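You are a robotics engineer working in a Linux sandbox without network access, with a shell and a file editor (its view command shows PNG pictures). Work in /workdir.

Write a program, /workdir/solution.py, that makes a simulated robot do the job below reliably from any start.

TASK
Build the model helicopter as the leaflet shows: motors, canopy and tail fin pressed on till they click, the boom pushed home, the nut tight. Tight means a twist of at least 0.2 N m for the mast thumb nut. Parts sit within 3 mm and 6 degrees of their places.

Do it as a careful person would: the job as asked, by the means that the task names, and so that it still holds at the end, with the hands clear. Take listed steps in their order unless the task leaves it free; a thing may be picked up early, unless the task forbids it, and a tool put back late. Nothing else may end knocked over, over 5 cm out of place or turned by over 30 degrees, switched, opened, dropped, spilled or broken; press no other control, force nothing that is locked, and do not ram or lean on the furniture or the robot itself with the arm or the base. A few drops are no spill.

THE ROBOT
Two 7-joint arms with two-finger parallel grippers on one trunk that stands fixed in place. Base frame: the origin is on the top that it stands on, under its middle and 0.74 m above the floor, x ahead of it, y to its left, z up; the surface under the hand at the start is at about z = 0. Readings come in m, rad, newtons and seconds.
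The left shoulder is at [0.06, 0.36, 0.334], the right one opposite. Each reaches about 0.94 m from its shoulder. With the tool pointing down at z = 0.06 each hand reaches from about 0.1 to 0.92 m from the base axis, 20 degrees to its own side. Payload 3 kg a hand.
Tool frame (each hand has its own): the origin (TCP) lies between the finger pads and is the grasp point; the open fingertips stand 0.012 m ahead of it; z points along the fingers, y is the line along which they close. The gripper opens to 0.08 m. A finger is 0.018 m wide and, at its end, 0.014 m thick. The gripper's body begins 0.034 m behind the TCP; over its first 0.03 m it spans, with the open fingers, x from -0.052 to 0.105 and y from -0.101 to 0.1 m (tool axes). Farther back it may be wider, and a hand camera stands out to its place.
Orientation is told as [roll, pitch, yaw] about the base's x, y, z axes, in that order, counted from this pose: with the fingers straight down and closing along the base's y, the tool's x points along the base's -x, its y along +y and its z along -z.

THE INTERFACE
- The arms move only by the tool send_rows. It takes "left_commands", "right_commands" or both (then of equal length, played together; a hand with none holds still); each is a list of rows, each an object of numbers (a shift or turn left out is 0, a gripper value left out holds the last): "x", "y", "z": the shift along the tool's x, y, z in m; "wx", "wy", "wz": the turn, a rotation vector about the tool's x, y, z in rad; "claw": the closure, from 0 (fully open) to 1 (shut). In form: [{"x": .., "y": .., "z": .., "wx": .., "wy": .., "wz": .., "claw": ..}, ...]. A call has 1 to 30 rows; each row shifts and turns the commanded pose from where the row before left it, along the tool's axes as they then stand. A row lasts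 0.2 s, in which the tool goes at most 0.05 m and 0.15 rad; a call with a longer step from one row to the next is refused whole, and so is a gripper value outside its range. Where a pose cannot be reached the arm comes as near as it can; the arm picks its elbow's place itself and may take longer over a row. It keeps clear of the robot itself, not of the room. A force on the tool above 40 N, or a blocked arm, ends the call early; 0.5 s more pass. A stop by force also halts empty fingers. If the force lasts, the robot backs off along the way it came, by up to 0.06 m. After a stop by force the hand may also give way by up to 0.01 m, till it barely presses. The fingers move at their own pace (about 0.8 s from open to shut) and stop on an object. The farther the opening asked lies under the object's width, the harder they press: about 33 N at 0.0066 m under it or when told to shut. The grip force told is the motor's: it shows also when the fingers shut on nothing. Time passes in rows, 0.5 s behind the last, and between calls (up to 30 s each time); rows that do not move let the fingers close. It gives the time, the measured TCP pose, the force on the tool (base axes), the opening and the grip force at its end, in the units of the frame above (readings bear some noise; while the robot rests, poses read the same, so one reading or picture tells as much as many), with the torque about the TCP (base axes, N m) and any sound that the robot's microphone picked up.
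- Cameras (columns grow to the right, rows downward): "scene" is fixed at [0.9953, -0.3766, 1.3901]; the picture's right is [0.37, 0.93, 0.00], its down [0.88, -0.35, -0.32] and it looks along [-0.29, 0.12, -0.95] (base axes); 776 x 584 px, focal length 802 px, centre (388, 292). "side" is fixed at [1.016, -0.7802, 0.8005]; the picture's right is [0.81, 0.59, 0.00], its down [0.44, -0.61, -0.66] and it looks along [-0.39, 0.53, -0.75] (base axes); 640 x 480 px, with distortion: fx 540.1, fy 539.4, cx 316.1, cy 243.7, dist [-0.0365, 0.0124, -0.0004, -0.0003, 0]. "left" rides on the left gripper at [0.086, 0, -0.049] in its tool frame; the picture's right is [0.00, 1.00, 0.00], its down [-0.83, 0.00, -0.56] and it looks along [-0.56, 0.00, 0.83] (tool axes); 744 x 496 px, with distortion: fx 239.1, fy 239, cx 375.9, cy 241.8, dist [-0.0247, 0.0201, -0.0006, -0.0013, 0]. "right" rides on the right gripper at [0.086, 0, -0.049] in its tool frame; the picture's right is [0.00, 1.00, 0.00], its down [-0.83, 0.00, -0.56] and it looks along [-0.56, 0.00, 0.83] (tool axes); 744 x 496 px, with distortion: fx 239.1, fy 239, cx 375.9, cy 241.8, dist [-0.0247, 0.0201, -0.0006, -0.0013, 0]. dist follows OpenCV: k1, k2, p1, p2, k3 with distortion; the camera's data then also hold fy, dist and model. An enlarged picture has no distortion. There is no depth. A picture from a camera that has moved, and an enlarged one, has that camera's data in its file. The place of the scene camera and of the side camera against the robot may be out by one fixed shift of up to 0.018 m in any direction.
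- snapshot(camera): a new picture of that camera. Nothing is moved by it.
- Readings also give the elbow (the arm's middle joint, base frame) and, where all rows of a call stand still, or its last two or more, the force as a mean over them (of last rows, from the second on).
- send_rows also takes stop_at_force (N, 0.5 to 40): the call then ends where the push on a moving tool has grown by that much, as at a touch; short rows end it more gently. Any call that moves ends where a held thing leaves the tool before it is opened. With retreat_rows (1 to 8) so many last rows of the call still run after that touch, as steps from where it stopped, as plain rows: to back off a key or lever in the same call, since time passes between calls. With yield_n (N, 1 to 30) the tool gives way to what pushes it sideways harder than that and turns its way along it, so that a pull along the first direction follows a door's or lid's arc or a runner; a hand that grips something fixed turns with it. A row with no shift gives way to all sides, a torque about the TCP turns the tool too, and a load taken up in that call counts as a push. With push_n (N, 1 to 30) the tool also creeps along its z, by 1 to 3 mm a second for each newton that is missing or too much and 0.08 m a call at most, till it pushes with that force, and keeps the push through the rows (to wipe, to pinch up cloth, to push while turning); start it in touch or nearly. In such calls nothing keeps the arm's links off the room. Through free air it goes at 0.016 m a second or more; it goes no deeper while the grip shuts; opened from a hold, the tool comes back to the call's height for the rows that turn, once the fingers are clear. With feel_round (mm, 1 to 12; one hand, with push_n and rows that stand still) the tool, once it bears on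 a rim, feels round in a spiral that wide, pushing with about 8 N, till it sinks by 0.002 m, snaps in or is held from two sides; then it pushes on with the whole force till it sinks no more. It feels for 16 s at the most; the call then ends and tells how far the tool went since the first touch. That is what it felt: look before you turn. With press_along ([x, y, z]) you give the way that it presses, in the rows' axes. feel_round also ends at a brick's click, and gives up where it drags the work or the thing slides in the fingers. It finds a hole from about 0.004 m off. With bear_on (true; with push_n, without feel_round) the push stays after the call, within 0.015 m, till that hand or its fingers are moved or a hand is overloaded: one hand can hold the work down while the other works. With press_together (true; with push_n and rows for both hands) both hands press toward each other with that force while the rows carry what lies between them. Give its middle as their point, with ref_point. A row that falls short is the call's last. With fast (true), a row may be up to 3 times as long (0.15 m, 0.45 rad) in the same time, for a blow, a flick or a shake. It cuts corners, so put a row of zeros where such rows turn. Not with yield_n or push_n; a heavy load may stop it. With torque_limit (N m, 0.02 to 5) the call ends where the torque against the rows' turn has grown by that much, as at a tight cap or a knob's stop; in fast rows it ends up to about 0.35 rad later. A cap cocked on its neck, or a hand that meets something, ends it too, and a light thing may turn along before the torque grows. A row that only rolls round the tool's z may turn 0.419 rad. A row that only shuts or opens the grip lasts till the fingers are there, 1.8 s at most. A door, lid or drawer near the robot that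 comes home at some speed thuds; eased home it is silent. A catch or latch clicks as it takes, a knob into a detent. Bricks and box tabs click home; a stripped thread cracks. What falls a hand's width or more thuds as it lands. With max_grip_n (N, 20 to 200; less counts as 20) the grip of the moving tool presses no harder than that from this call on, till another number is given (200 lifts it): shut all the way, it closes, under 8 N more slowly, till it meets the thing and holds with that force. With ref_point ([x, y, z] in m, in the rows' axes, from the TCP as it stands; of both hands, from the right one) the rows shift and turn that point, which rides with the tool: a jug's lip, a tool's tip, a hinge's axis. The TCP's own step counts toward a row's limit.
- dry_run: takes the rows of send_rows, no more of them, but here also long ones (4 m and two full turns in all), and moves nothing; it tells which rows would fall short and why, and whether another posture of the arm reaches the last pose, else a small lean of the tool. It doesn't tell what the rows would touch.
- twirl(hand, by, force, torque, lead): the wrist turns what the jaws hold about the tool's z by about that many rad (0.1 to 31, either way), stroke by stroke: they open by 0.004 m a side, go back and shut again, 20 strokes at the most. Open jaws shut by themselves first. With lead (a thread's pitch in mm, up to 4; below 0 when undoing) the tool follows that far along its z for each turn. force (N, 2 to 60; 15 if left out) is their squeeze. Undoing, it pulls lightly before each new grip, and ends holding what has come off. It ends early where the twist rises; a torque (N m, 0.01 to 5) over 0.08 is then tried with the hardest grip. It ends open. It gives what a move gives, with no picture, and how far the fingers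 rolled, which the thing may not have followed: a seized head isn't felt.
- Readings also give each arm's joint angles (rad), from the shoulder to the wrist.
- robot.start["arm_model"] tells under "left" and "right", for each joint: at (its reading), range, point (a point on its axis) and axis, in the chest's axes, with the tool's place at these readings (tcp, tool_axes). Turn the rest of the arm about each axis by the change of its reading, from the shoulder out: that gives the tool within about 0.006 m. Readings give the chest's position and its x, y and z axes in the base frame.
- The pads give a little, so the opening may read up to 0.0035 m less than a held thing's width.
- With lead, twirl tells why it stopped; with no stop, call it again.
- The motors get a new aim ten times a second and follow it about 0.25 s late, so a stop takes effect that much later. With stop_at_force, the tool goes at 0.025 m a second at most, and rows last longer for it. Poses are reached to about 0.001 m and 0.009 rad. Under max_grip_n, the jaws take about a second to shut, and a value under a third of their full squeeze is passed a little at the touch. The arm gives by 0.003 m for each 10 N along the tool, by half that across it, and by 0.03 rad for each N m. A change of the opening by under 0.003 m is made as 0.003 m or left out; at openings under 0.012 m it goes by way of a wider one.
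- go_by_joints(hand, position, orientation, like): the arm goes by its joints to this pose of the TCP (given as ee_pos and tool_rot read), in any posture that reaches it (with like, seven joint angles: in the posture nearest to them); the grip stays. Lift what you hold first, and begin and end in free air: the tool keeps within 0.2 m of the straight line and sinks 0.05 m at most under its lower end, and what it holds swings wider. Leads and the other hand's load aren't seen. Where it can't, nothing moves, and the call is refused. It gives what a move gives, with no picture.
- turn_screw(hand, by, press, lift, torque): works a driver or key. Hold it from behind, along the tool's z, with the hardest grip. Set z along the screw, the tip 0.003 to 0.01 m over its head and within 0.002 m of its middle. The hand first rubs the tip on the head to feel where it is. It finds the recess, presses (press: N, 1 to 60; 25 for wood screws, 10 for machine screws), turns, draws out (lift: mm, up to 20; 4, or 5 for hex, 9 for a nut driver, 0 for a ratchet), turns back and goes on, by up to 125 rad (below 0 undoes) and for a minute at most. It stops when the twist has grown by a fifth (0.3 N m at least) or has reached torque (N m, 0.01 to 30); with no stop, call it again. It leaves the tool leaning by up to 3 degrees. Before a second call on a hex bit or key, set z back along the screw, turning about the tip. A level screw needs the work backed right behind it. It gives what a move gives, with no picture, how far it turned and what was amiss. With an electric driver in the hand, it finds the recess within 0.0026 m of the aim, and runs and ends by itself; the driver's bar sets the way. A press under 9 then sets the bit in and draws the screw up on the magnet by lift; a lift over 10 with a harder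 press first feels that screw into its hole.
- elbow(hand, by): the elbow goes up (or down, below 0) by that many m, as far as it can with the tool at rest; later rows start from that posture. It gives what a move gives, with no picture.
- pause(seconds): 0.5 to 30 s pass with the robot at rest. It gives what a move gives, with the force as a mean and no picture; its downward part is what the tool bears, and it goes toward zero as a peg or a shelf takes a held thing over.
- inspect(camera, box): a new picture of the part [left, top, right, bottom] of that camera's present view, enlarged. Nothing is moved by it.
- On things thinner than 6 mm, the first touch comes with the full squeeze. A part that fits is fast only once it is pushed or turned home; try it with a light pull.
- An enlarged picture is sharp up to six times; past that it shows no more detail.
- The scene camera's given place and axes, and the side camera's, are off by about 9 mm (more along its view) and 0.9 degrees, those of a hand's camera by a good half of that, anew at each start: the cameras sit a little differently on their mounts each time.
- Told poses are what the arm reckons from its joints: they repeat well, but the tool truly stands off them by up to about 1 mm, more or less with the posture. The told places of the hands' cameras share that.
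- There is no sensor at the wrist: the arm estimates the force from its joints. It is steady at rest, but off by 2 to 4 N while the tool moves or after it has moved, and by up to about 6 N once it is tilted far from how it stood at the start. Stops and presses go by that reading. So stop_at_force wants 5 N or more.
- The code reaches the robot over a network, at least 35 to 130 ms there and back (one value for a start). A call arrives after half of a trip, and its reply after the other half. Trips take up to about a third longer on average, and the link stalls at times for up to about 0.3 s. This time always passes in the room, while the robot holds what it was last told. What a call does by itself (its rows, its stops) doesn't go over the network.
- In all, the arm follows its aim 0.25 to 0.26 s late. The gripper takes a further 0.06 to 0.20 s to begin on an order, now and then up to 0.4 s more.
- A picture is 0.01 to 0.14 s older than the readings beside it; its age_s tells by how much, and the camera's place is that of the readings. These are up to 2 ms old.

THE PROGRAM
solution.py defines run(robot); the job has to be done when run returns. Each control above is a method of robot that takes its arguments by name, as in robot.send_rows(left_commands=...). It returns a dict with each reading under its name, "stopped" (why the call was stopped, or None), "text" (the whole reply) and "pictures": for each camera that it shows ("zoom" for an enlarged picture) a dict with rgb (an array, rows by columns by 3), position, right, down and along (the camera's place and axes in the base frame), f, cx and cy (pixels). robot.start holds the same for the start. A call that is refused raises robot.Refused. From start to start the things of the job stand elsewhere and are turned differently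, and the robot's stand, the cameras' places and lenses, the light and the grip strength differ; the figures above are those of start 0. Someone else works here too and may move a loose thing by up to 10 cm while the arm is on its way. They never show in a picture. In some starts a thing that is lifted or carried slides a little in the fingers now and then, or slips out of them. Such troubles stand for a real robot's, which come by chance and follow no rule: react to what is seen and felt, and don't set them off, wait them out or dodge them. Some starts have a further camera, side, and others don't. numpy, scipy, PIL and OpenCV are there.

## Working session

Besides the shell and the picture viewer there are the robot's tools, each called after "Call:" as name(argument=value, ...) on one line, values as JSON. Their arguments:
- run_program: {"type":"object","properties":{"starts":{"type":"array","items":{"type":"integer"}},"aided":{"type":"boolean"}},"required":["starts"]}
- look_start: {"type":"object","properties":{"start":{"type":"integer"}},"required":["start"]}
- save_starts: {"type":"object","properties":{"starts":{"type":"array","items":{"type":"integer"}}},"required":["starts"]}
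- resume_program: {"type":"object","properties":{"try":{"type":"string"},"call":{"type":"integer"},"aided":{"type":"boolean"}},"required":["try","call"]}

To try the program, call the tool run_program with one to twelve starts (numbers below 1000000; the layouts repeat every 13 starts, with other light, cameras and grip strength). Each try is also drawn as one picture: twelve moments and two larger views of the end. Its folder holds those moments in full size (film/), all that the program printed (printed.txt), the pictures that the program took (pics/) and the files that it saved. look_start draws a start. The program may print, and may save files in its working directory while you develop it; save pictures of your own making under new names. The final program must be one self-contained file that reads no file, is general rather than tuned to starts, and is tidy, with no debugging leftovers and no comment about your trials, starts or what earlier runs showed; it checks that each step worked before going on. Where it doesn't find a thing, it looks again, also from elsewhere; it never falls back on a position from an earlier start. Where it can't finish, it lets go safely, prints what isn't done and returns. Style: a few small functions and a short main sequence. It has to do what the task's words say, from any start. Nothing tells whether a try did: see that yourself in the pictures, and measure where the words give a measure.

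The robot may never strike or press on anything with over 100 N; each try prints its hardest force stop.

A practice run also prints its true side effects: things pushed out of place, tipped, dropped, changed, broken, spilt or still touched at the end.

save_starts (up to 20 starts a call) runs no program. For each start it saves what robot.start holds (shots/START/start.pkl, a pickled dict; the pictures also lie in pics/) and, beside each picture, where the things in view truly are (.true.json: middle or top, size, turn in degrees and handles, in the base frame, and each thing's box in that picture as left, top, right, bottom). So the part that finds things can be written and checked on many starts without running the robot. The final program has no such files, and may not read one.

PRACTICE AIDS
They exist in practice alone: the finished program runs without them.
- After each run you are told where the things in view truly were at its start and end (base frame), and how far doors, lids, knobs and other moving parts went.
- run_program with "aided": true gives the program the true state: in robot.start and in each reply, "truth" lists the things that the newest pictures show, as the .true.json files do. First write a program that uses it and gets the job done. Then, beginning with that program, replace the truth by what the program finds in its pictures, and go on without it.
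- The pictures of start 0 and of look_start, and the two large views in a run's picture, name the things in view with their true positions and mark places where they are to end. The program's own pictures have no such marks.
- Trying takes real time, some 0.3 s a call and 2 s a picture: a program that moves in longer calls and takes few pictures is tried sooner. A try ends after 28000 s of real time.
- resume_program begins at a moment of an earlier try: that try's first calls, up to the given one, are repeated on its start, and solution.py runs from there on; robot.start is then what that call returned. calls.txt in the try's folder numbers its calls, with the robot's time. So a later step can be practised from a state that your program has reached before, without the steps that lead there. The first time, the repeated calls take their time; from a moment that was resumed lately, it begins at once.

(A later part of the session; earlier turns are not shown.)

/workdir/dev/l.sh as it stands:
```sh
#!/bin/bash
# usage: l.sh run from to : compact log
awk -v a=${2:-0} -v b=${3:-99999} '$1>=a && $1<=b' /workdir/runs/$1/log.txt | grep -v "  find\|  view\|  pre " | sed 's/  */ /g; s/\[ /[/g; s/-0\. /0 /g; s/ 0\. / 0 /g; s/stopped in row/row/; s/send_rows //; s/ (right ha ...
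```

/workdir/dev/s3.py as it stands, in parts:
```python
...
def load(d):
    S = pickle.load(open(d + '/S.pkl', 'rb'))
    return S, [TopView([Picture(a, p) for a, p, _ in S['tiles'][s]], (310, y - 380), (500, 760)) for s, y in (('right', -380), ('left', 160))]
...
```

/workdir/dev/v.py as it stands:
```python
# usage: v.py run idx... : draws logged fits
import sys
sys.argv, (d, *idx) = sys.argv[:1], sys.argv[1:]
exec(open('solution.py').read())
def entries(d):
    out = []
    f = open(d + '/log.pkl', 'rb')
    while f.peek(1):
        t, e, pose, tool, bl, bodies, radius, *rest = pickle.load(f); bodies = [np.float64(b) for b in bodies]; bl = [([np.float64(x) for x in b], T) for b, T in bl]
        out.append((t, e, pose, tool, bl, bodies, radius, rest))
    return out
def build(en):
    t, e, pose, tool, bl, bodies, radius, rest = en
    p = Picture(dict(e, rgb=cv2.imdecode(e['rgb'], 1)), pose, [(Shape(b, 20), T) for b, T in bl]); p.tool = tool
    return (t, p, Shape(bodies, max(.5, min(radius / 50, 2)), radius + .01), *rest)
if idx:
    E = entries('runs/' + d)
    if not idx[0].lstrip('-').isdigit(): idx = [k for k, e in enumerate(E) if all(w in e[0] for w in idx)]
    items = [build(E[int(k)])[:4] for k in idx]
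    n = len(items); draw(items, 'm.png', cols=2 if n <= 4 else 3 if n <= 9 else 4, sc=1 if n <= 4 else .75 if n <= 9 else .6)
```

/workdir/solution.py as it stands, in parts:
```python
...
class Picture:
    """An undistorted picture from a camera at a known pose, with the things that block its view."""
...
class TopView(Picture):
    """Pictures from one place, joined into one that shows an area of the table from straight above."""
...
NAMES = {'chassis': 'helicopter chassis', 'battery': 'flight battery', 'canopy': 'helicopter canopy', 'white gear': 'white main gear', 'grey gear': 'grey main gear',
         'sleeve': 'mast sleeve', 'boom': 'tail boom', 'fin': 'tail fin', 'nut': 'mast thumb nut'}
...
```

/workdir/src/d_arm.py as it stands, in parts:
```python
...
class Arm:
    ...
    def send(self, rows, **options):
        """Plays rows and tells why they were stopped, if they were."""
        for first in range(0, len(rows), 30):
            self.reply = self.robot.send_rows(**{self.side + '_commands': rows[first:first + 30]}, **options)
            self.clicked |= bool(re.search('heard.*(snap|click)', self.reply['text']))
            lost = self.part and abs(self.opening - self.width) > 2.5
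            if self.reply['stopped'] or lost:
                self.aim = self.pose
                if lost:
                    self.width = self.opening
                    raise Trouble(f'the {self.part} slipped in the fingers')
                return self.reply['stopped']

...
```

Call:
run_program(starts=[0,4,8,100,101,102], aided=true)

```text
start 0: the program ran to its end; ended at 833 s after 636 calls; force stops 0; side effects: none; picture: runs/025_start0/film.png
truly, at the start (base frame, m): helicopter chassis middle [0.502, -0.273, 0.104], turned 90.0 degrees; flight battery middle [0.422, -0.427, 0.019], turned 94.0 degrees; white main gear middle [0.447, 0.14, 0.016], turned 90.0 degrees; grey main gear middle [0.55, 0.14, 0.016], turned 90.0 degrees; swash plate middle [0.642, -0.222, 0.016], turned 90.0 degrees; mast sleeve middle [0.642, -0.162, 0.022], turned 90.0 degrees; black rotor middle [0.532, -0.62, 0.017], turned -180.0 degrees; yellow rotor middle [0.532, -0.56, 0.017], turned -180.0 degrees; balance bar middle [0.512, -0.504, 0.016], turned 90.0 degrees; tail boom middle [0.647, 0.063, 0.03], turned 90.0 degrees; red motor middle [0.642, -0.342, 0.026], turned 90.0 degrees; blue motor middle [0.642, -0.287, 0.033], turned 90.0 degrees; helicopter canopy middle [0.632, -0.43, 0.031], turned 90.0 degrees; mast thumb nut middle [0.642, -0.107, 0.019], turned 90.0 degrees; tail fin middle [0.567, 0.049, 0.03], turned 90.0 degrees; helicopter leaflet middle [0.237, -0.28, 0.133], turned 92.0 degrees
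truly, at the end (base frame, m): helicopter chassis middle [0.502, -0.278, 0.104], turned 88.0 degrees; flight battery middle [0.5, -0.343, 0.053], turned 88.0 degrees; white main gear middle [0.502, -0.267, 0.078], turned 84.0 degrees; grey main gear middle [0.502, -0.267, 0.092], turned 134.0 degrees; swash plate middle [0.502, -0.267, 0.106], turned 89.0 degrees; mast sleeve middle [0.642, -0.162, 0.022], turned 90.0 degrees; black rotor middle [0.569, -0.271, 0.017], turned -95.0 degrees; yellow rotor middle [0.532, -0.56, 0.017], turned -180.0 degrees; balance bar middle [0.512, -0.504, 0.016], turned 90.0 degrees; tail boom middle [0.506, -0.116, 0.053], turned 89.0 degrees; red motor middle [0.501, -0.303, 0.059], turned 43.0 degrees; blue motor middle [0.503, -0.231, 0.065], turned -137.0 degrees; helicopter canopy middle [0.499, -0.36, 0.063], turned 88.0 degrees; mast thumb nut middle [0.642, -0.107, 0.019], turned 90.0 degrees; tail fin middle [0.508, -0.025, 0.074], turned 90.0 degrees; helicopter project board middle [0.532, -0.232, 0.011], turned 90.0 degrees
 284  401s TROUBLE the swash plate is not where it was
 529  714s TROUBLE the black rotor does not sit right
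 550  738s TROUBLE the black rotor does not sit right
 571  760s TROUBLE the black rotor does not sit right
 592  783s TROUBLE the black rotor does not sit right
 613  806s TROUBLE the black rotor does not sit right
 634  830s TROUBLE the black rotor does not sit right
 634  830s TROUBLE the black rotor does not sit right
Not done: black rotor, sleeve, yellow rotor, balance bar, nut; the black rotor does not sit right.
 636  833s END real 2188 s cpu 120 s mem 320

start 4: the program ran to its end; ended at 2172 s after 1338 calls; force stops 0; side effects: none; picture: runs/025_start4/film.png
truly, at the start (base frame, m): helicopter chassis middle [0.56, -0.216, 0.104], turned 91.0 degrees; flight battery middle [0.483, -0.372, 0.019], turned 95.0 degrees; white main gear middle [0.498, 0.196, 0.016], turned 91.0 degrees; grey main gear middle [0.601, 0.198, 0.016], turned 91.0 degrees; swash plate middle [0.699, -0.163, 0.016], turned 91.0 degrees; mast sleeve middle [0.698, -0.103, 0.022], turned 91.0 degrees; black rotor middle [0.597, -0.563, 0.017], turned -179.0 degrees; yellow rotor middle [0.595, -0.503, 0.017], turned -179.0 degrees; balance bar middle [0.574, -0.447, 0.016], turned 91.0 degrees; tail boom middle [0.699, 0.122, 0.03], turned 91.0 degrees; red motor middle [0.701, -0.283, 0.026], turned 91.0 degrees; blue motor middle [0.7, -0.228, 0.033], turned 91.0 degrees; helicopter canopy middle [0.693, -0.371, 0.031], turned 91.0 degrees; mast thumb nut middle [0.697, -0.048, 0.019], turned 91.0 degrees; tail fin middle [0.619, 0.107, 0.03], turned 91.0 degrees; helicopter leaflet middle [0.282, -0.289, 0.133], turned 89.0 degrees
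truly, at the end (base frame, m): helicopter chassis middle [0.507, -0.207, 0.104], turned 80.0 degrees; flight battery middle [0.495, -0.271, 0.052], turned 80.0 degrees; white main gear middle [0.509, -0.196, 0.078], turned 79.0 degrees; grey main gear middle [0.509, -0.196, 0.092], turned 123.0 degrees; swash plate middle [0.509, -0.196, 0.105], turned 79.0 degrees; mast sleeve middle [0.509, -0.196, 0.141], turned 74.0 degrees; black rotor middle [0.509, -0.196, 0.12], turned -100.0 degrees; yellow rotor middle [0.509, -0.196, 0.162], turned -100.0 degrees; balance bar middle [0.509, -0.196, 0.177], turned 81.0 degrees; tail boom middle [0.535, -0.048, 0.053], turned 81.0 degrees; red motor middle [0.502, -0.231, 0.059], turned 123.0 degrees; blue motor middle [0.515, -0.16, 0.065], turned -143.0 degrees; helicopter canopy middle [0.492, -0.287, 0.063], turned 80.0 degrees; mast thumb nut middle [0.509, -0.196, 0.196], turned 85.0 degrees; tail fin middle [0.55, 0.042, 0.074], turned 80.0 degrees; helicopter project board middle [0.589, -0.175, 0.011], turned 91.0 degrees
 124  163s TROUBLE the battery is not where it was
 970 1441s TROUBLE the nut does not get tight
 994 1464s TROUBLE not found: chassis
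1012 1509s TROUBLE not found: chassis
1030 1557s TROUBLE not found: chassis
1338 2170s END real 9592 s cpu 352 s mem 453

start 8: the program ran to its end; ended at 408 s after 297 calls; force stops 0; side effects: none; picture: runs/025_start8/film.png
truly, at the start (base frame, m): helicopter chassis middle [0.575, -0.031, 0.104], turned 90.0 degrees; flight battery middle [0.495, -0.185, 0.019], turned 94.0 degrees; white main gear middle [0.521, 0.382, 0.016], turned 90.0 degrees; grey main gear middle [0.624, 0.381, 0.016], turned 90.0 degrees; swash plate middle [0.715, 0.019, 0.016], turned 90.0 degrees; mast sleeve middle [0.715, 0.079, 0.022], turned 90.0 degrees; black rotor middle [0.605, -0.379, 0.017], turned 180.0 degrees; yellow rotor middle [0.605, -0.319, 0.017], turned 180.0 degrees; balance bar middle [0.585, -0.262, 0.016], turned 90.0 degrees; tail boom middle [0.721, 0.304, 0.03], turned 90.0 degrees; red motor middle [0.715, -0.101, 0.026], turned 90.0 degrees; blue motor middle [0.715, -0.046, 0.033], turned 90.0 degrees; helicopter canopy middle [0.705, -0.189, 0.031], turned 90.0 degrees; mast thumb nut middle [0.715, 0.134, 0.019], turned 90.0 degrees; tail fin middle [0.641, 0.291, 0.03], turned 90.0 degrees; helicopter leaflet middle [0.277, -0.08, 0.133], turned 76.0 degrees
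truly, at the end (base frame, m): helicopter chassis middle [0.574, -0.033, 0.104], turned 93.0 degrees; flight battery middle [0.577, -0.098, 0.051], turned 93.0 degrees; white main gear middle [0.573, -0.022, 0.078], turned 84.0 degrees; grey main gear middle [0.573, -0.021, 0.092], turned 43.0 degrees; swash plate middle [0.715, 0.019, 0.016], turned 90.0 degrees; mast sleeve middle [0.715, 0.079, 0.022], turned 90.0 degrees; black rotor middle [0.605, -0.379, 0.017], turned 180.0 degrees; yellow rotor middle [0.605, -0.319, 0.017], turned 180.0 degrees; balance bar middle [0.585, -0.263, 0.016], turned 90.0 degrees; tail boom middle [0.721, 0.304, 0.03], turned 90.0 degrees; red motor middle [0.575, -0.057, 0.059], turned 138.0 degrees; blue motor middle [0.571, 0.014, 0.065], turned -39.0 degrees; helicopter canopy middle [0.578, -0.114, 0.063], turned 93.0 degrees; mast thumb nut middle [0.715, 0.134, 0.019], turned 90.0 degrees; tail fin middle [0.641, 0.29, 0.03], turned 90.0 degrees; helicopter project board middle [0.605, 0.009, 0.011], turned 90.0 degrees
 280  391s TROUBLE the left arm did not get where it should (out of reach)
 284  395s TROUBLE the left arm did not get where it should (out of reach)
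 288  399s TROUBLE the left arm did not get where it should (out of reach)
 292  404s TROUBLE the left arm did not get where it should (out of reach)
 293  404s TROUBLE the left arm did not get where it should (out of reach)
 294  406s TROUBLE the left arm did not get where it should (out of reach)
 294  406s TROUBLE the left arm did not get where it should (out of reach)
Not done: swash plate, boom, fin, black rotor, sleeve, yellow rotor, balance bar, nut; the left arm did not get where it should (out of reach).
 297  408s TROUBLE the left arm did not get where it should (out of reach)
 297  408s END real 700 s cpu 68 s mem 282

start 100: the program ran to its end; ended at 549 s after 469 calls; force stops 0; side effects: kh nut on the floor; picture: runs/025_start100/film.png
truly, at the start (base frame, m): helicopter chassis middle [0.516, -0.257, 0.104], turned 89.0 degrees; flight battery middle [0.434, -0.41, 0.019], turned 93.0 degrees; white main gear middle [0.465, 0.157, 0.016], turned 89.0 degrees; grey main gear middle [0.568, 0.156, 0.016], turned 89.0 degrees; swash plate middle [0.656, -0.207, 0.016], turned 89.0 degrees; mast sleeve middle [0.657, -0.147, 0.022], turned 89.0 degrees; black rotor middle [0.542, -0.604, 0.017], turned 179.0 degrees; yellow rotor middle [0.542, -0.544, 0.017], turned 179.0 degrees; balance bar middle [0.523, -0.488, 0.016], turned 89.0 degrees; tail boom middle [0.664, 0.077, 0.03], turned 89.0 degrees; red motor middle [0.655, -0.327, 0.026], turned 89.0 degrees; blue motor middle [0.655, -0.272, 0.033], turned 89.0 degrees; helicopter canopy middle [0.644, -0.415, 0.031], turned 89.0 degrees; mast thumb nut middle [0.658, -0.092, 0.019], turned 89.0 degrees; tail fin middle [0.584, 0.064, 0.03], turned 89.0 degrees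; helicopter project board middle [0.546, -0.216, 0.011], turned 89.0 degrees
truly, at the end (base frame, m): helicopter chassis middle [0.514, -0.257, 0.104], turned 89.0 degrees; flight battery middle [0.513, -0.323, 0.052], turned 89.0 degrees; white main gear middle [0.592, -0.201, 0.016], turned -102.0 degrees; grey main gear middle [0.557, -0.124, 0.021], turned 58.0 degrees; swash plate middle [0.473, -0.26, 0.022], turned 84.0 degrees; mast sleeve middle [0.575, -0.285, 0.016], turned -113.0 degrees; black rotor middle [0.62, -0.322, 0.017], turned -102.0 degrees; yellow rotor middle [0.651, -0.313, 0.017], turned -107.0 degrees; balance bar middle [0.496, -0.26, 0.049], turned 167.0 degrees; tail boom middle [0.554, -0.005, 0.014], turned 83.0 degrees; red motor middle [0.513, -0.282, 0.059], turned 42.0 degrees; blue motor middle [0.515, -0.21, 0.065], turned -134.0 degrees; helicopter canopy middle [0.512, -0.339, 0.063], turned 89.0 degrees; mast thumb nut middle [2.392, -0.302, -0.729], turned -3.0 degrees; tail fin middle [0.615, 0.089, 0.014], turned 162.0 degrees; helicopter leaflet middle [0.238, -0.28, 0.133], turned 85.0 degrees
 122  159s TROUBLE the battery is not where it was
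 303  368s TROUBLE the fin is not where it was
 469  549s END real 865 s cpu 69 s mem 306

start 101: the program crashed; ended at 561 s after 439 calls; force stops 0; side effects: none; picture: runs/025_start101/film.png
truly, at the start (base frame, m): helicopter chassis middle [0.51, -0.261, 0.104], turned 90.0 degrees; flight battery middle [0.43, -0.415, 0.019], turned 94.0 degrees; white main gear middle [0.455, 0.152, 0.016], turned 90.0 degrees; grey main gear middle [0.558, 0.152, 0.016], turned 90.0 degrees; swash plate middle [0.65, -0.21, 0.016], turned 90.0 degrees; mast sleeve middle [0.65, -0.15, 0.022], turned 90.0 degrees; black rotor middle [0.54, -0.608, 0.017], turned -180.0 degrees; yellow rotor middle [0.54, -0.548, 0.017], turned -180.0 degrees; balance bar middle [0.52, -0.492, 0.016], turned 90.0 degrees; tail boom middle [0.655, 0.075, 0.03], turned 90.0 degrees; red motor middle [0.65, -0.33, 0.026], turned 90.0 degrees; blue motor middle [0.65, -0.275, 0.033], turned 90.0 degrees; helicopter canopy middle [0.64, -0.418, 0.031], turned 90.0 degrees; mast thumb nut middle [0.65, -0.095, 0.019], turned 90.0 degrees; tail fin middle [0.575, 0.061, 0.03], turned 90.0 degrees; helicopter leaflet middle [0.239, -0.271, 0.133], turned 96.0 degrees
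truly, at the end (base frame, m): helicopter chassis middle [0.509, -0.261, 0.104], turned 90.0 degrees; flight battery middle [0.51, -0.327, 0.052], turned -90.0 degrees; white main gear middle [0.509, -0.251, 0.078], turned 78.0 degrees; grey main gear middle [0.509, -0.25, 0.092], turned 122.0 degrees; swash plate middle [0.509, -0.25, 0.106], turned 89.0 degrees; mast sleeve middle [0.509, -0.251, 0.126], turned 104.0 degrees; black rotor middle [0.61, -0.329, 0.017], turned -113.0 degrees; yellow rotor middle [0.631, -0.489, 0.017], turned -106.0 degrees; balance bar middle [0.472, -0.3, 0.04], turned -88.0 degrees; tail boom middle [0.527, -0.08, 0.035], turned 90.0 degrees; red motor middle [0.509, -0.286, 0.059], turned 40.0 degrees; blue motor middle [0.509, -0.214, 0.065], turned -140.0 degrees; helicopter canopy middle [0.509, -0.343, 0.063], turned 90.0 degrees; mast thumb nut middle [0.65, -0.095, 0.019], turned 90.0 degrees; tail fin middle [0.546, 0.043, 0.016], turned 100.0 degrees
 439  561s END real 920 s cpu 70 s mem 260
Traceback (most recent call last):
  File "solution.py", line 1238, in run
    try: _run(Spy(robot))
         ~~~~^^^^^^^^^^^^
  File "solution.py", line 1269, in _run
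    plan = b.plan(step)
  File "solution.py", line 1185, in new
    out = old(*a, **k)
  File "solution.py", line 776, in plan
    options = self.transfers(start, self.deliveries(step, start[2, 3]), self.obstacles(step.name))
                                    ~~~~~~~~~~~~~~~^^^^^^^^^^^^^^^^^^^
  File "solution.py", line 761, in deliveries
    for arm, grip in self.grips(step, self.workers(step), height):
                                      ~~~~~~~~~~~~^^^^^^
  File "solution.py", line 788, in workers
    leftward = (self.loose['chassis'] @ step.seat)[1, 3] > self.poses()[step.steady.name][1, 3]
                                                           ~~~~~~~~~~~~^^^^^^^^^^^^^^^^^^
KeyError: 'fin'

start 102: the program crashed; ended at 222 s after 186 calls; force stops 0; side effects: none; picture: runs/025_start102/film.png
truly, at the start (base frame, m): helicopter chassis middle [0.526, -0.276, 0.104], turned 90.0 degrees; flight battery middle [0.445, -0.429, 0.019], turned 94.0 degrees; white main gear middle [0.474, 0.138, 0.016], turned 90.0 degrees; grey main gear middle [0.577, 0.137, 0.016], turned 90.0 degrees; swash plate middle [0.666, -0.226, 0.016], turned 90.0 degrees; mast sleeve middle [0.667, -0.166, 0.022], turned 90.0 degrees; black rotor middle [0.553, -0.623, 0.017], turned 180.0 degrees; yellow rotor middle [0.554, -0.563, 0.017], turned 180.0 degrees; balance bar middle [0.534, -0.507, 0.016], turned 90.0 degrees; tail boom middle [0.674, 0.059, 0.03], turned 90.0 degrees; red motor middle [0.665, -0.346, 0.026], turned 90.0 degrees; blue motor middle [0.666, -0.291, 0.033], turned 90.0 degrees; helicopter canopy middle [0.655, -0.434, 0.031], turned 90.0 degrees; mast thumb nut middle [0.667, -0.111, 0.019], turned 90.0 degrees;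 tail fin middle [0.593, 0.046, 0.03], turned 90.0 degrees; helicopter leaflet middle [0.228, -0.293, 0.133], turned 92.0 degrees
truly, at the end (base frame, m): helicopter chassis middle [0.538, -0.245, 0.104], turned 95.0 degrees; flight battery middle [0.471, -0.312, 0.021], turned 149.0 degrees; white main gear middle [0.413, -0.215, 0.016], turned -113.0 degrees; grey main gear middle [0.538, -0.18, 0.067], turned 122.0 degrees; swash plate middle [0.673, -0.191, 0.016], turned 123.0 degrees; mast sleeve middle [0.667, -0.166, 0.022], turned 90.0 degrees; black rotor middle [0.553, -0.623, 0.017], turned 180.0 degrees; yellow rotor middle [0.554, -0.563, 0.017], turned 172.0 degrees; balance bar middle [0.534, -0.507, 0.016], turned 89.0 degrees; tail boom middle [0.674, 0.059, 0.03], turned 90.0 degrees; red motor middle [0.598, -0.312, 0.026], turned 20.0 degrees; blue motor middle [0.603, -0.366, 0.018], turned 32.0 degrees; helicopter canopy middle [0.648, -0.549, 0.033], turned 58.0 degrees; mast thumb nut middle [0.667, -0.111, 0.019], turned 90.0 degrees; tail fin middle [0.593, 0.046, 0.03], turned 90.0 degrees; helicopter project board middle [0.556, -0.235, 0.011], turned 90.0 degrees
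 182  216s TROUBLE the swash plate is not where it was
 186  222s END real 383 s cpu 55 s mem 260
Traceback (most recent call last):
  File "solution.py", line 1238, in run
    try: _run(Spy(robot))
         ~~~~^^^^^^^^^^^^
  File "solution.py", line 1269, in _run
    plan = b.plan(step)
  File "solution.py", line 1185, in new
    out = old(*a, **k)
  File "solution.py", line 776, in plan
    options = self.transfers(start, self.deliveries(step, start[2, 3]), self.obstacles(step.name))
                                    ~~~~~~~~~~~~~~~^^^^^^^^^^^^^^^^^^^
  File "solution.py", line 761, in deliveries
    for arm, grip in self.grips(step, self.workers(step), height):
                                      ~~~~~~~~~~~~^^^^^^
  File "solution.py", line 788, in workers
    leftward = (self.loose['chassis'] @ step.seat)[1, 3] > self.poses()[step.steady.name][1, 3]
                                                           ~~~~~~~~~~~~^^^^^^^^^^^^^^^^^^
KeyError: 'canopy'
```

```bash
cd /workdir; grep -n "===== nut" runs/025_start4/log.txt | head -3; awk '/===== balance/{f=1} f' runs/025_start4/log.txt | grep -v "  find\|  view\|  pre " | sed 's/  */ /g; s/\[ /[/g; s/-0\. /0 /g; s/ 0\. / 0 /g; s/stopped in row/row/; s/send_rows //; s/ (right hand)//; s/ (left hand)//' | cut -c1-190 | head -62
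```

```text
264: 596  770s ===== nut
341:1049 1606s ===== nut
 571 738s ===== balance bar
 572 738s plan ('right head 121 lean 42', 'right head 121 lean 42')
 575 744s fit 94 part:approach balance bar sh 0.69 d [0.9 -0.12 0.06 0 0 0.59] at [574.41 -447.06 29. ]
 579 750s held balance bar 14.9 of 16.0 35.9
 582 754s fit 95 model:insert balance bar sh 0.71 d [0.33 0.37 0.22 0 0.01 -0.18] at [550.56 -205.32 50.22]
 583 754s fit 96 model:insert balance bar sh 0.61 d [-0.15 -0.03 0 0. 0 0 ] at [550.44 -205.35 198.87]
 585 756s fit 97 load:insert balance bar sh 0.70 d [0.15 0 1.25 0.02 0.23 -0.1 ] at [550.42 -206.37 232.35]
 591 764s GAP 0.5 lateral [-0.14 -0.15 0.51] F [1.1, -0.9, 0.1]
 595 770s fit 98 model:check balance bar sh 0.62 d [0 -0.19 -0.22 0 0 0.11] at [550.3 -205.61 49.65]
 596 770s fit 99 check:fit balance bar sh 0.80 d [-0.06 0.17 -0.76 0.03 -0.06 -0.02] at [550.35 -205.38 170.09]
 596 770s TRUTH ([0.55, -0.206, 0.177], 91.0, 0, [0.17, 0.184]) ([0.551, -0.217, 0.104], 91.0, 0, [0.009, 0.198])
 596 770s ===== nut
 597 770s plan ('right head 165 lean 0', 'right head 166 lean 0')
 600 776s fit 100 part:approach nut sh 0.70 d [1.24 -0.97 0.1 0 0. 1.05] at [697.22 -47.87 22.52]
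 608 784s held nut 20.6 of 22.0 36.3
 611 788s grip fin left head 91 lean 1
 614 793s fit 101 model:approach nut sh 0.78 d [-2.13 0.91 -0.41 0 0. 0.88] at [543.45 30.54 67.71]
 618 798s held fin 13.0 of 14.0 36.0
 619 798s fit 102 model:insert nut sh 0.66 d [-1.55 -0.8 0.63 0 0.01 -0.94] at [548.89 -206.33 50.63]
 620 798s fit 103 model:insert nut sh 0.61 d [-0.31 0.14 0 0 0 0 ] at [550.12 -205.2 198.86]
 622 801s fit 104 load:insert nut sh 0.63 d [-0.07 -0.01 -0.18 0.01 -1. -0.02] at [549.97 -205.81 224.32]
 629 809s right {'stop_at_force': 9} [551.2 -205.6 205.9] F [-1.1, -1.1, 0.7] open 0.0206 ['row 2: force']
 629 809s GAP 5.5 lateral [1.39 -0.56 5.49] F [-1.1, -1.1, 0.7]
 632 811s grip nut right head 181 lean 0
 635 814s fit 105 model:approach nut sh 0.61 d [-0.03 0.32 0.42 0 0. -0.06] at [550.1 -204.87 206.28]
 639 867s twirl right {} [550.5 -205.6 204. ] F [-0.7, -0.6, 0.4] open 0.0343 ['fingers rolled: 12.566']
 641 917s twirl right {} [550.4 -205.6 202.2] F [-0.6, 0.6, -0.6] open 0.0343 ['fingers rolled: 12.566']
 643 968s twirl right {} [549.5 -205.7 198.4] F [-1.2, -0.6, -0.5] open 0.0341 ['fingers rolled: 12.566']
 645 1018s twirl right {} [548.4 -205.4 199.6] F [0.5, -0.4, 0.3] open 0.0331 ['fingers rolled: 6.266', 'stopped: the twist at the wrist rose to the torque asked for']
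 658 1032s twist -0.13 ([0.548, -0.206, 0.196], 103.0, 0, [0.186, 0.206])
 660 1036s right {'torque_limit': 0.3} [550.1 -205.2 200.5] F [-1.6, -1.3, -0.6] open 0.0209 ['row 8: the torque grew by the amount asked']
 668 1045s twist 0.03 ([0.547, -0.205, 0.197], 96.0, 0, [0.187, 0.207])
 678 1055s twist 0.00 ([0.547, -0.205, 0.196], 97.0, 0, [0.186, 0.206])
 680 1059s right {'torque_limit': 0.3} [550.3 -205. 200.4] F [-0.8, -1.7, 0.0] open 0.0206 ['row 8: the torque grew by the amount asked']
 688 1067s twist -0.02 ([0.546, -0.204, 0.196], 96.0, 0, [0.186, 0.206])
 698 1078s twist -0.05 ([0.546, -0.204, 0.196], 96.0, 0, [0.186, 0.206])
 700 1088s right {'torque_limit': 0.3} [549.2 -204.4 201. ] F [-2.0, -2.1, 0.2] open 0.0206 []
 708 1097s twist -0.12 ([0.549, -0.205, 0.197], 96.0, 1, [0.187, 0.207])
 718 1109s twist 0.04 ([0.547, -0.205, 0.196], 96.0, 0, [0.186, 0.206])
 720 1112s right {'torque_limit': 0.3} [549.6 -204.9 200.7] F [-0.6, -0.8, -0.1] open 0.0206 ['row 6: the torque grew by the amount asked']
 728 1121s twist 0.01 ([0.547, -0.205, 0.196], 96.0, 0, [0.186, 0.206])
 738 1132s twist -0.07 ([0.547, -0.205, 0.196], 96.0, 0, [0.186, 0.206])
 740 1136s right {'torque_limit': 0.3} [549.7 -205.1 200.5] F [-0.7, -0.5, 0.3] open 0.0206 ['row 7: the torque grew by the amount asked']
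 748 1144s twist -0.03 ([0.547, -0.205, 0.196], 95.0, 0, [0.186, 0.206])
 758 1155s twist -0.01 ([0.547, -0.205, 0.196], 96.0, 0, [0.186, 0.206])
 760 1159s right {'torque_limit': 0.3} [549.8 -205.2 200.2] F [-0.6, 0.0, 0.4] open 0.0206 ['row 6: the torque grew by the amount asked']
 768 1168s twist 0.04 ([0.547, -0.205, 0.196], 96.0, 0, [0.186, 0.206])
 778 1178s twist 0.02 ([0.547, -0.205, 0.196], 96.0, 0, [0.186, 0.206])
 780 1189s right {'torque_limit': 0.3} [549.9 -205.1 200.8] F [-1.5, -3.0, 0.8] open 0.0206 []
 788 1198s twist 0.15 ([0.55, -0.204, 0.197], 96.0, 0, [0.187, 0.207])
 798 1210s twist 0.06 ([0.548, -0.204, 0.196], 96.0, 0, [0.186, 0.206])
 800 1218s right {'torque_limit': 0.3} [549.3 -205.9 200.3] F [0.2, -1.2, -0.6] open 0.0206 ['row 21: the torque grew by the amount asked']
 808 1226s twist 0.04 ([0.546, -0.203, 0.197], 95.0, 0, [0.187, 0.207])
 818 1238s twist -0.30 ([0.546, -0.204, 0.196], 95.0, 0, [0.186, 0.206])
 820 1242s right {'torque_limit': 0.3} [549.7 -204.7 200.6] F [-1.9, -1.8, 1.1] open 0.0206 ['row 8: the torque grew by the amount asked']
 828 1251s twist -0.21 ([0.545, -0.204, 0.196], 95.0, 0, [0.186, 0.206])
 838 1261s twist -0.20 ([0.545, -0.204, 0.196], 95.0, 0, [0.186, 0.206])
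 840 1265s right {'torque_limit': 0.3} [550.2 -204.8 200.3] F [-1.6, -1.5, -1.0] open 0.0206 ['row 6: the torque grew by the amount asked']
 848 1274s twist -0.20 ([0.545, -0.204, 0.196], 95.0, 0, [0.186, 0.206])
 858 1284s twist -0.37 ([0.545, -0.204, 0.196], 95.0, 0, [0.186, 0.206])
 860 1288s right {'torque_limit': 0.3} [549.9 -204.7 200.3] F [-0.7, -0.6, 0.3] open 0.0206 ['row 4: the torque grew by the amount asked']
 868 1296s twist -0.29 ([0.546, -0.205, 0.196], 95.0, 0, [0.186, 0.206])
```

```bash
cd /workdir && dev/l.sh 025_start0 490 530 170 | tail -14; echo; dev/l.sh 025_start8 255 285 170
```

```text
 505 681s fit 76 model:check fin sh 0.71 d [-1.63 -0.62 -0.12 0 0 -0.09] at [508.36 -31.12 48.71]
 506 681s fit 77 check:fit fin sh 0.85 d [0.07 0 0.43 -0.16 0.41 2.93] at [508.36 -31.04 53.24]
 506 681s TRUTH ([0.508, -0.025, 0.074], 90.0, 1, [0.053, 0.095]) ([0.502, -0.278, 0.104], 88.0, 0, [0.009, 0.198])
 506 681s ===== black rotor
 507 681s plan ('right head 60 lean 42', 'right head 149 lean 42')
 510 688s fit 78 part:approach black rotor sh 0.64 d [-0.92 -0.04 0.01 0 0 -0.15] at [532.62 -620.7 28.07]
 515 694s held black rotor 16.9 of 18.0 33.2
 518 699s fit 79 model:insert black rotor sh 0.68 d [-1.4 -0.76 0.31 0 0 -1.05] at [502.85 -266.9 50.31]
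 519 699s fit 80 model:insert black rotor sh 1.00 d [-0.13 0.6 0 0 0 0. ] at [502.73 -266.31 198.09]
 521 701s fit 81 load:insert black rotor sh 0.31 d [11.41 0.16 -0.27 0 -2.16 0.84] at [492.97 -260.75 228.33]
 524 709s GAP 0.1 lateral [-0.13 -0.29 0.07] F [-1.2, 0.2, -0.1]
 528 714s fit 82 model:check black rotor sh 0.66 d [-0.13 -0.26 0.02 0 0 -0.01] at [502.75 -266.62 49.11]
 529 714s fit 83 check:fit black rotor sh 0.36 d [0.14 0.31 -16.67 -0.16 0.04 5.11] at [502.39 -266.45 95.94]
 529 714s TROUBLE the black rotor does not sit right

 255 350s held grey gear 17.0 of 18.0 32.5
 258 354s fit 40 model:insert grey gear sh 0.77 d [0.35 0.63 0.39 0 0 0.01] at [572.35 -22.38 50.39]
 259 354s fit 41 model:insert grey gear sh 0.82 d [0.26 0.59 0 0 0 0 ] at [572.61 -21.78 199.39]
 261 356s fit 42 load:insert grey gear sh 0.31 d [-0.25 0 -0.27 -0.01 0.3 -0.02] at [572.87 -21.31 230.43]
 268 369s GAP -0.5 lateral [1.21 -0.23 2.81] F [0.8, -2.6, -2.2]
 274 379s fit 43 model:check grey gear sh 0.71 d [-0.17 -0.21 -0.43 0 0 0.5 ] at [572.38 -22.02 49.96]
 275 379s fit 44 check:fit grey gear sh 0.53 d [-0.13 0.18 -0.87 -0.04 -0.05 0 ] at [572.42 -21.78 85.09]
 275 379s TRUTH ([0.573, -0.021, 0.092], 43.0, 0, [0.085, 0.099]) ([0.574, -0.033, 0.104], 93.0, 0, [0.009, 0.198])
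 275 379s ===== swash plate
 279 389s fit 45 part:glance swash plate sh 0.73 d [0.79 0.1 0.27 0 0 -4.3 ] at [715.47 19.66 9.17]
 280 391s TROUBLE the left arm did not get where it should (out of reach)
 284 395s TROUBLE the left arm did not get where it should (out of reach)
```

```bash
cd /workdir && python3 dev/v.py 025_start0 78 81 && cp m.png m0.png && python3 dev/v.py 025_start4 load rotor && python3 -c "
import cv2,numpy as np
cv2.imwrite('m.png',np.vstack([cv2.imread('m0.png'),cv2.imread('m.png')]))"; grep -h "rotor" runs/025_start4/log.txt | grep "load" | cut -c1-150;  grep -A1 "===== .* rotor" runs/025_start4/log.txt | grep plan; grep -h twirl runs/01[67]_start3/calls.txt | cut -c1-150 | head -8; dev/l.sh 025_start8 244 255 170;  python3 - <<'E'
import pickle, numpy as np
np.set_printoptions(suppress=True, precision=2, linewidth=170)
for c,s,p,r,j,e,l in pickle.load(open('/workdir/runs/025_start8/joints.pkl','rb')):
    if 266<=c<=285: print(c,s,np.array(p)*1000,np.degrees(r).round(),np.degrees(j).round(),l)
E
```

```text
 476  620s   fit 74 load:insert black rotor sh 0.59 d [1.16 0.09 0.32 0.01 1.32 4.14] at [ 549.95 -204.51  229.02]
 533  696s   fit 86 load:insert yellow rotor sh 0.26 d [ 5.69  0.25 -1.32  0.01  0.75  2.68] at [ 545.59 -203.17  229.38]
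 537  701s   fit 87 load:insert yellow rotor sh 0.39 d [ 0.24  0.01  0.84 -0.01 -2.11  2.92] at [ 555.29 -207.98  231.44]
 545  708s   fit 88 load:insert yellow rotor sh 0.34 d [-0.07 -0.    0.15 -0.    0.17  0.51] at [ 553.66 -208.64  231.15]
 549  713s   fit 89 load:insert yellow rotor sh 0.38 d [ 0.01 -0.   -0.36 -0.    0.33  0.03] at [ 556.5  -207.39  230.34]
 555  719s   fit 90 load:insert yellow rotor sh 0.38 d [-0.15 -0.    0.05 -0.01  0.53  0.61] at [ 555.03 -209.98  231.85]
 559  724s   fit 91 load:insert yellow rotor sh 0.70 d [-4.58 -0.28  1.98 -0.02  1.    3.52] at [ 557.79 -209.74  233.38]
 462  600s   plan ('right head 61 lean 42', 'right head 152 lean 42')
 516  674s   plan ('right head 61 lean 42', 'right head 151 lean 42')
377 487.3 s twirl
379 516.3 s twirl
381 544.2 s twirl
383 572.5 s twirl
377 487.3 s twirl
379 516.3 s twirl
381 544.2 s twirl
383 572.5 s twirl
 244 331s fit 38 check:fit white gear sh 0.53 d [-0.03 -0.33 -0.63 0.14 0.06 0 ] at [571.93 -23.35 71.36]
 244 331s TRUTH ([0.573, -0.023, 0.078], 83.0, 0, [0.072, 0.085]) ([0.573, -0.034, 0.104], 92.0, 0, [0.009, 0.198])
 244 331s ===== grey gear
 248 340s plan ('left head 270 lean 42', 'left head 227 lean 42')
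 251 345s fit 39 part:approach grey gear sh 0.67 d [-0.14 0.32 0.11 0 0 4.42] at [623.33 382.16 28.71]
 255 350s held grey gear 17.0 of 18.0 32.5
266 left [572.8 -20.7 221.6] [-0. 43. 47.] [21. 30.  6. 96. 39. 72. 55.] False
267 left [573.1 -21.6 212.7] [-0. 43. 47.] [21. 31.  7. 96. 39. 72. 55.] False
268 left [573.8 -20.9 109.2] [-0. 43. 47.] [21. 41.  7. 96. 41. 64. 49.] False
269 left [573.8 -20.9 109.2] [-0. 43. 47.] [21. 41.  7. 96. 41. 64. 49.] False
270 left [572.9 -20.8 138.7] [-0. 43. 47.] [21. 37.  7. 97. 40. 66. 51.] False
271 left [572.9 -20.2 300.4] [-0. 42. 47.] [19. 25.  7. 93. 38. 79. 61.] False
272 left [429.3 375.  339.9] [ 0.  0. -0.] [  8. -32. -10. 149.  -6.  64.   3.] False
273 right [538.4 -22.7 247.9] [-0. -0.  0.] [ 10.  13.  26. 117.  -7.  52.  40.] False
276 right [538.3 -23.1 300.1] [-0. -0.  0.] [ 10.   9.  26. 113.  -5.  59.  39.] False
277 right [ 430.9 -595.5  341.3] [-0.  0.  0.] [-19. -20. -13. 138.  -5.  62. -28.] False
278 left [735.8  20.3 130.7] [-0. 15.  0.] [24. 70.  3. 34.  4. 89. 25.] False
280 left [734.9  20.7 174.3] [-0. 15.  0.] [24. 72.  2. 25.  4. 97. 25.] False
281 left [734.8  20.8 174.2] [-0. 15.  0.] [24. 72.  2. 25.  4. 97. 25.] False
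282 left [732.7  22.2 195.5] [-0. 15.  0.] [24. 69.  3. 26.  4. 98. 26.] False
283 left [732.1  22.4 198.5] [-0. 15.  0.] [23. 67.  5. 30.  2. 96. 26.] False
284 left [732.6  22.2 200.7] [-0. 15.  0.] [23. 67.  5. 29.  2. 97. 26.] False
285 left [732.5  22.1 200.7] [-0. 15.  0.] [23. 67.  5. 29.  2. 97. 26.] FalseTraceback (most recent call last):
  File "<string>", line 3, in <module>
    cv2.imwrite('m.png',np.vstack([cv2.imread('m0.png'),cv2.imread('m.png')]))
                        ~~~~~~~~~^^^^^^^^^^^^^^^^^^^^^^^^^^^^^^^^^^^^^^^^^^^^
    return _nx.concatenate(arrs, 0, dtype=dtype, casting=casting)
           ~~~~~~~~~~~~~~~^^^^^^^^^^^^^^^^^^^^^^^^^^^^^^^^^^^^^^^
ValueError: all the input array dimensions except for the concatenation axis must match exactly, but along dimension 1, the array at index 0 has size 1488 and the array at index 1 has size 1674
```

View /workdir/m.png

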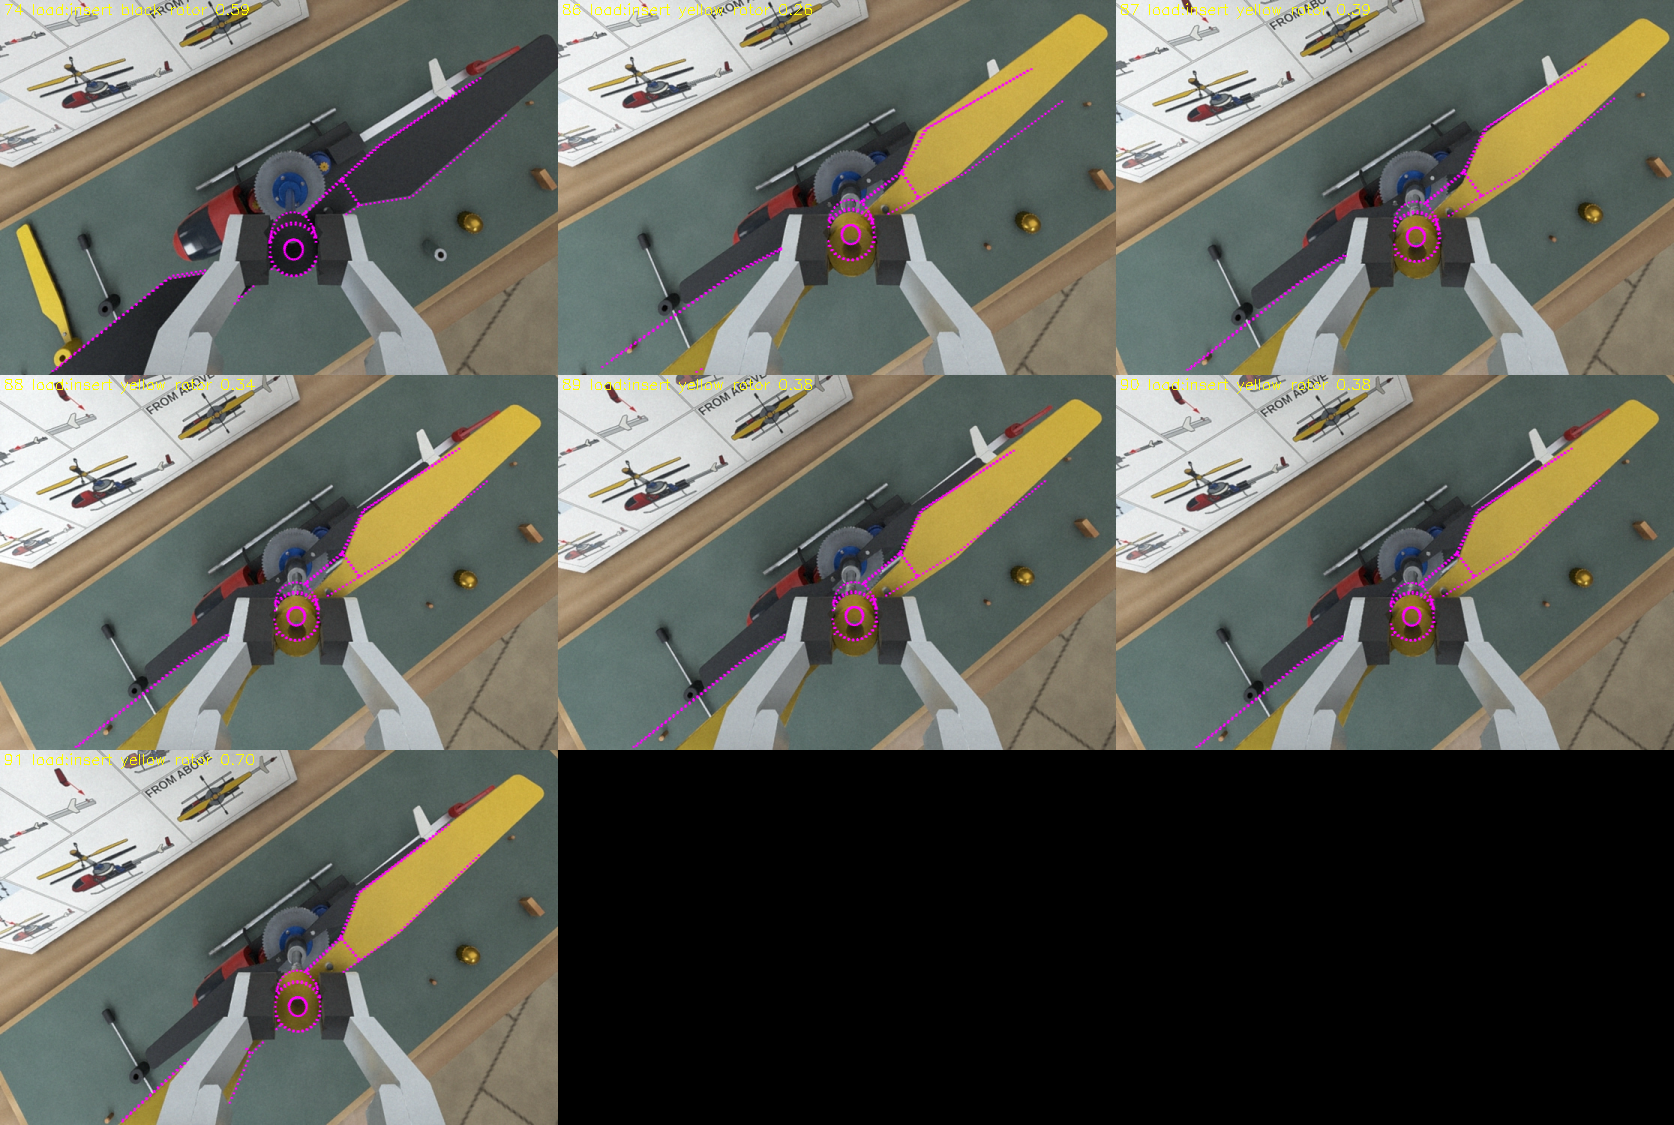

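```bash
cd /workdir && ls runs/025_start10*/D*.pkl && cat > dev/d1.py <<'E'
import sys, glob
exec(open('solution.py').read())
def views_of(path, which=range(4)):
    D = pickle.load(open(path, 'rb'))
    return D, [TopView([Picture(dict(d, rgb=cv2.imdecode(d['rgb'], 1)), p) for d, p in tiles], corner, (500, 760)) for k, (corner, tiles) in enumerate(D['views']) if k in which]
if __name__ == '__main__':
    ims = []
    for p in ('runs/025_start100/D9.pkl', 'runs/025_start101/D5.pkl', 'runs/025_start102/D5.pkl'):
        D, V = views_of(p, (3,))
        ims.append(V[0].rgb.clip(0, 255).astype(np.uint8)[150:750, 150:])
        print(p, [(n, D['truth'][NAMES.get(n, n)]['tilt']) for n in D['dropped']])
    cv2.imwrite('m.png', np.vstack(ims)[..., ::-1])
E
python3 dev/d1.py; grep -h DROP runs/025_start10*/log.txt | sed 's/  */ /g' | cut -d' ' -f5- | tr '\n' ';'
```

```text
runs/025_start100/D2.pkl
runs/025_start100/D5.pkl
runs/025_start100/D8.pkl
runs/025_start100/D9.pkl
runs/025_start101/D2.pkl
runs/025_start101/D5.pkl
runs/025_start102/D2.pkl
runs/025_start102/D5.pkl
runs/025_start100/D9.pkl [('white gear', 180), ('grey gear', 10), ('swash plate', 0), ('boom', 177), ('black rotor', 0), ('sleeve', 90), ('yellow rotor', 1), ('balance bar', 90), ('nut', 90)]
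runs/025_start101/D5.pkl [('boom', 10), ('fin', 73), ('black rotor', 180), ('sleeve', 0), ('yellow rotor', 0), ('balance bar', 159)]
runs/025_start102/D5.pkl [('red motor', 0), ('blue motor', 90), ('battery', 90), ('canopy', 3), ('white gear', 180), ('grey gear', 0)]
white gear [ 514.31 -246.72 262.12];grey gear [ 525.33 -166.06 262.72];swash plate [ 549.62 -237. 258.51];boom [590.34 -4.15 240.12];black rotor [ 514.32 -246.71 262.02];sleeve [ 514.33 -246.7 265.2 ];yellow rotor [ 516.65 -271.51 261.78];balance bar [ 514.34 -246.69 261.94];nut [ 514.35 -246.69 255.98];boom [510.76 -94.96 140.24];fin [532.52 8.36 240.48];black rotor [ 511.96 -277.6 262.92];sleeve [ 509.62 -250.05 265.92];yellow rotor [ 519.62 -349.37 262.86];balance bar [ 509.65 -250.06 263.62];red motor [ 585.41 -319.08 140.18];blue motor [ 556.96 -241.45 240.42];battery [ 525.31 -340.55 139.88];canopy [ 557.81 -359.25 239.76];white gear [ 520.47 -223.39 263.28];grey gear [ 537.17 -174.44 263.04];
```

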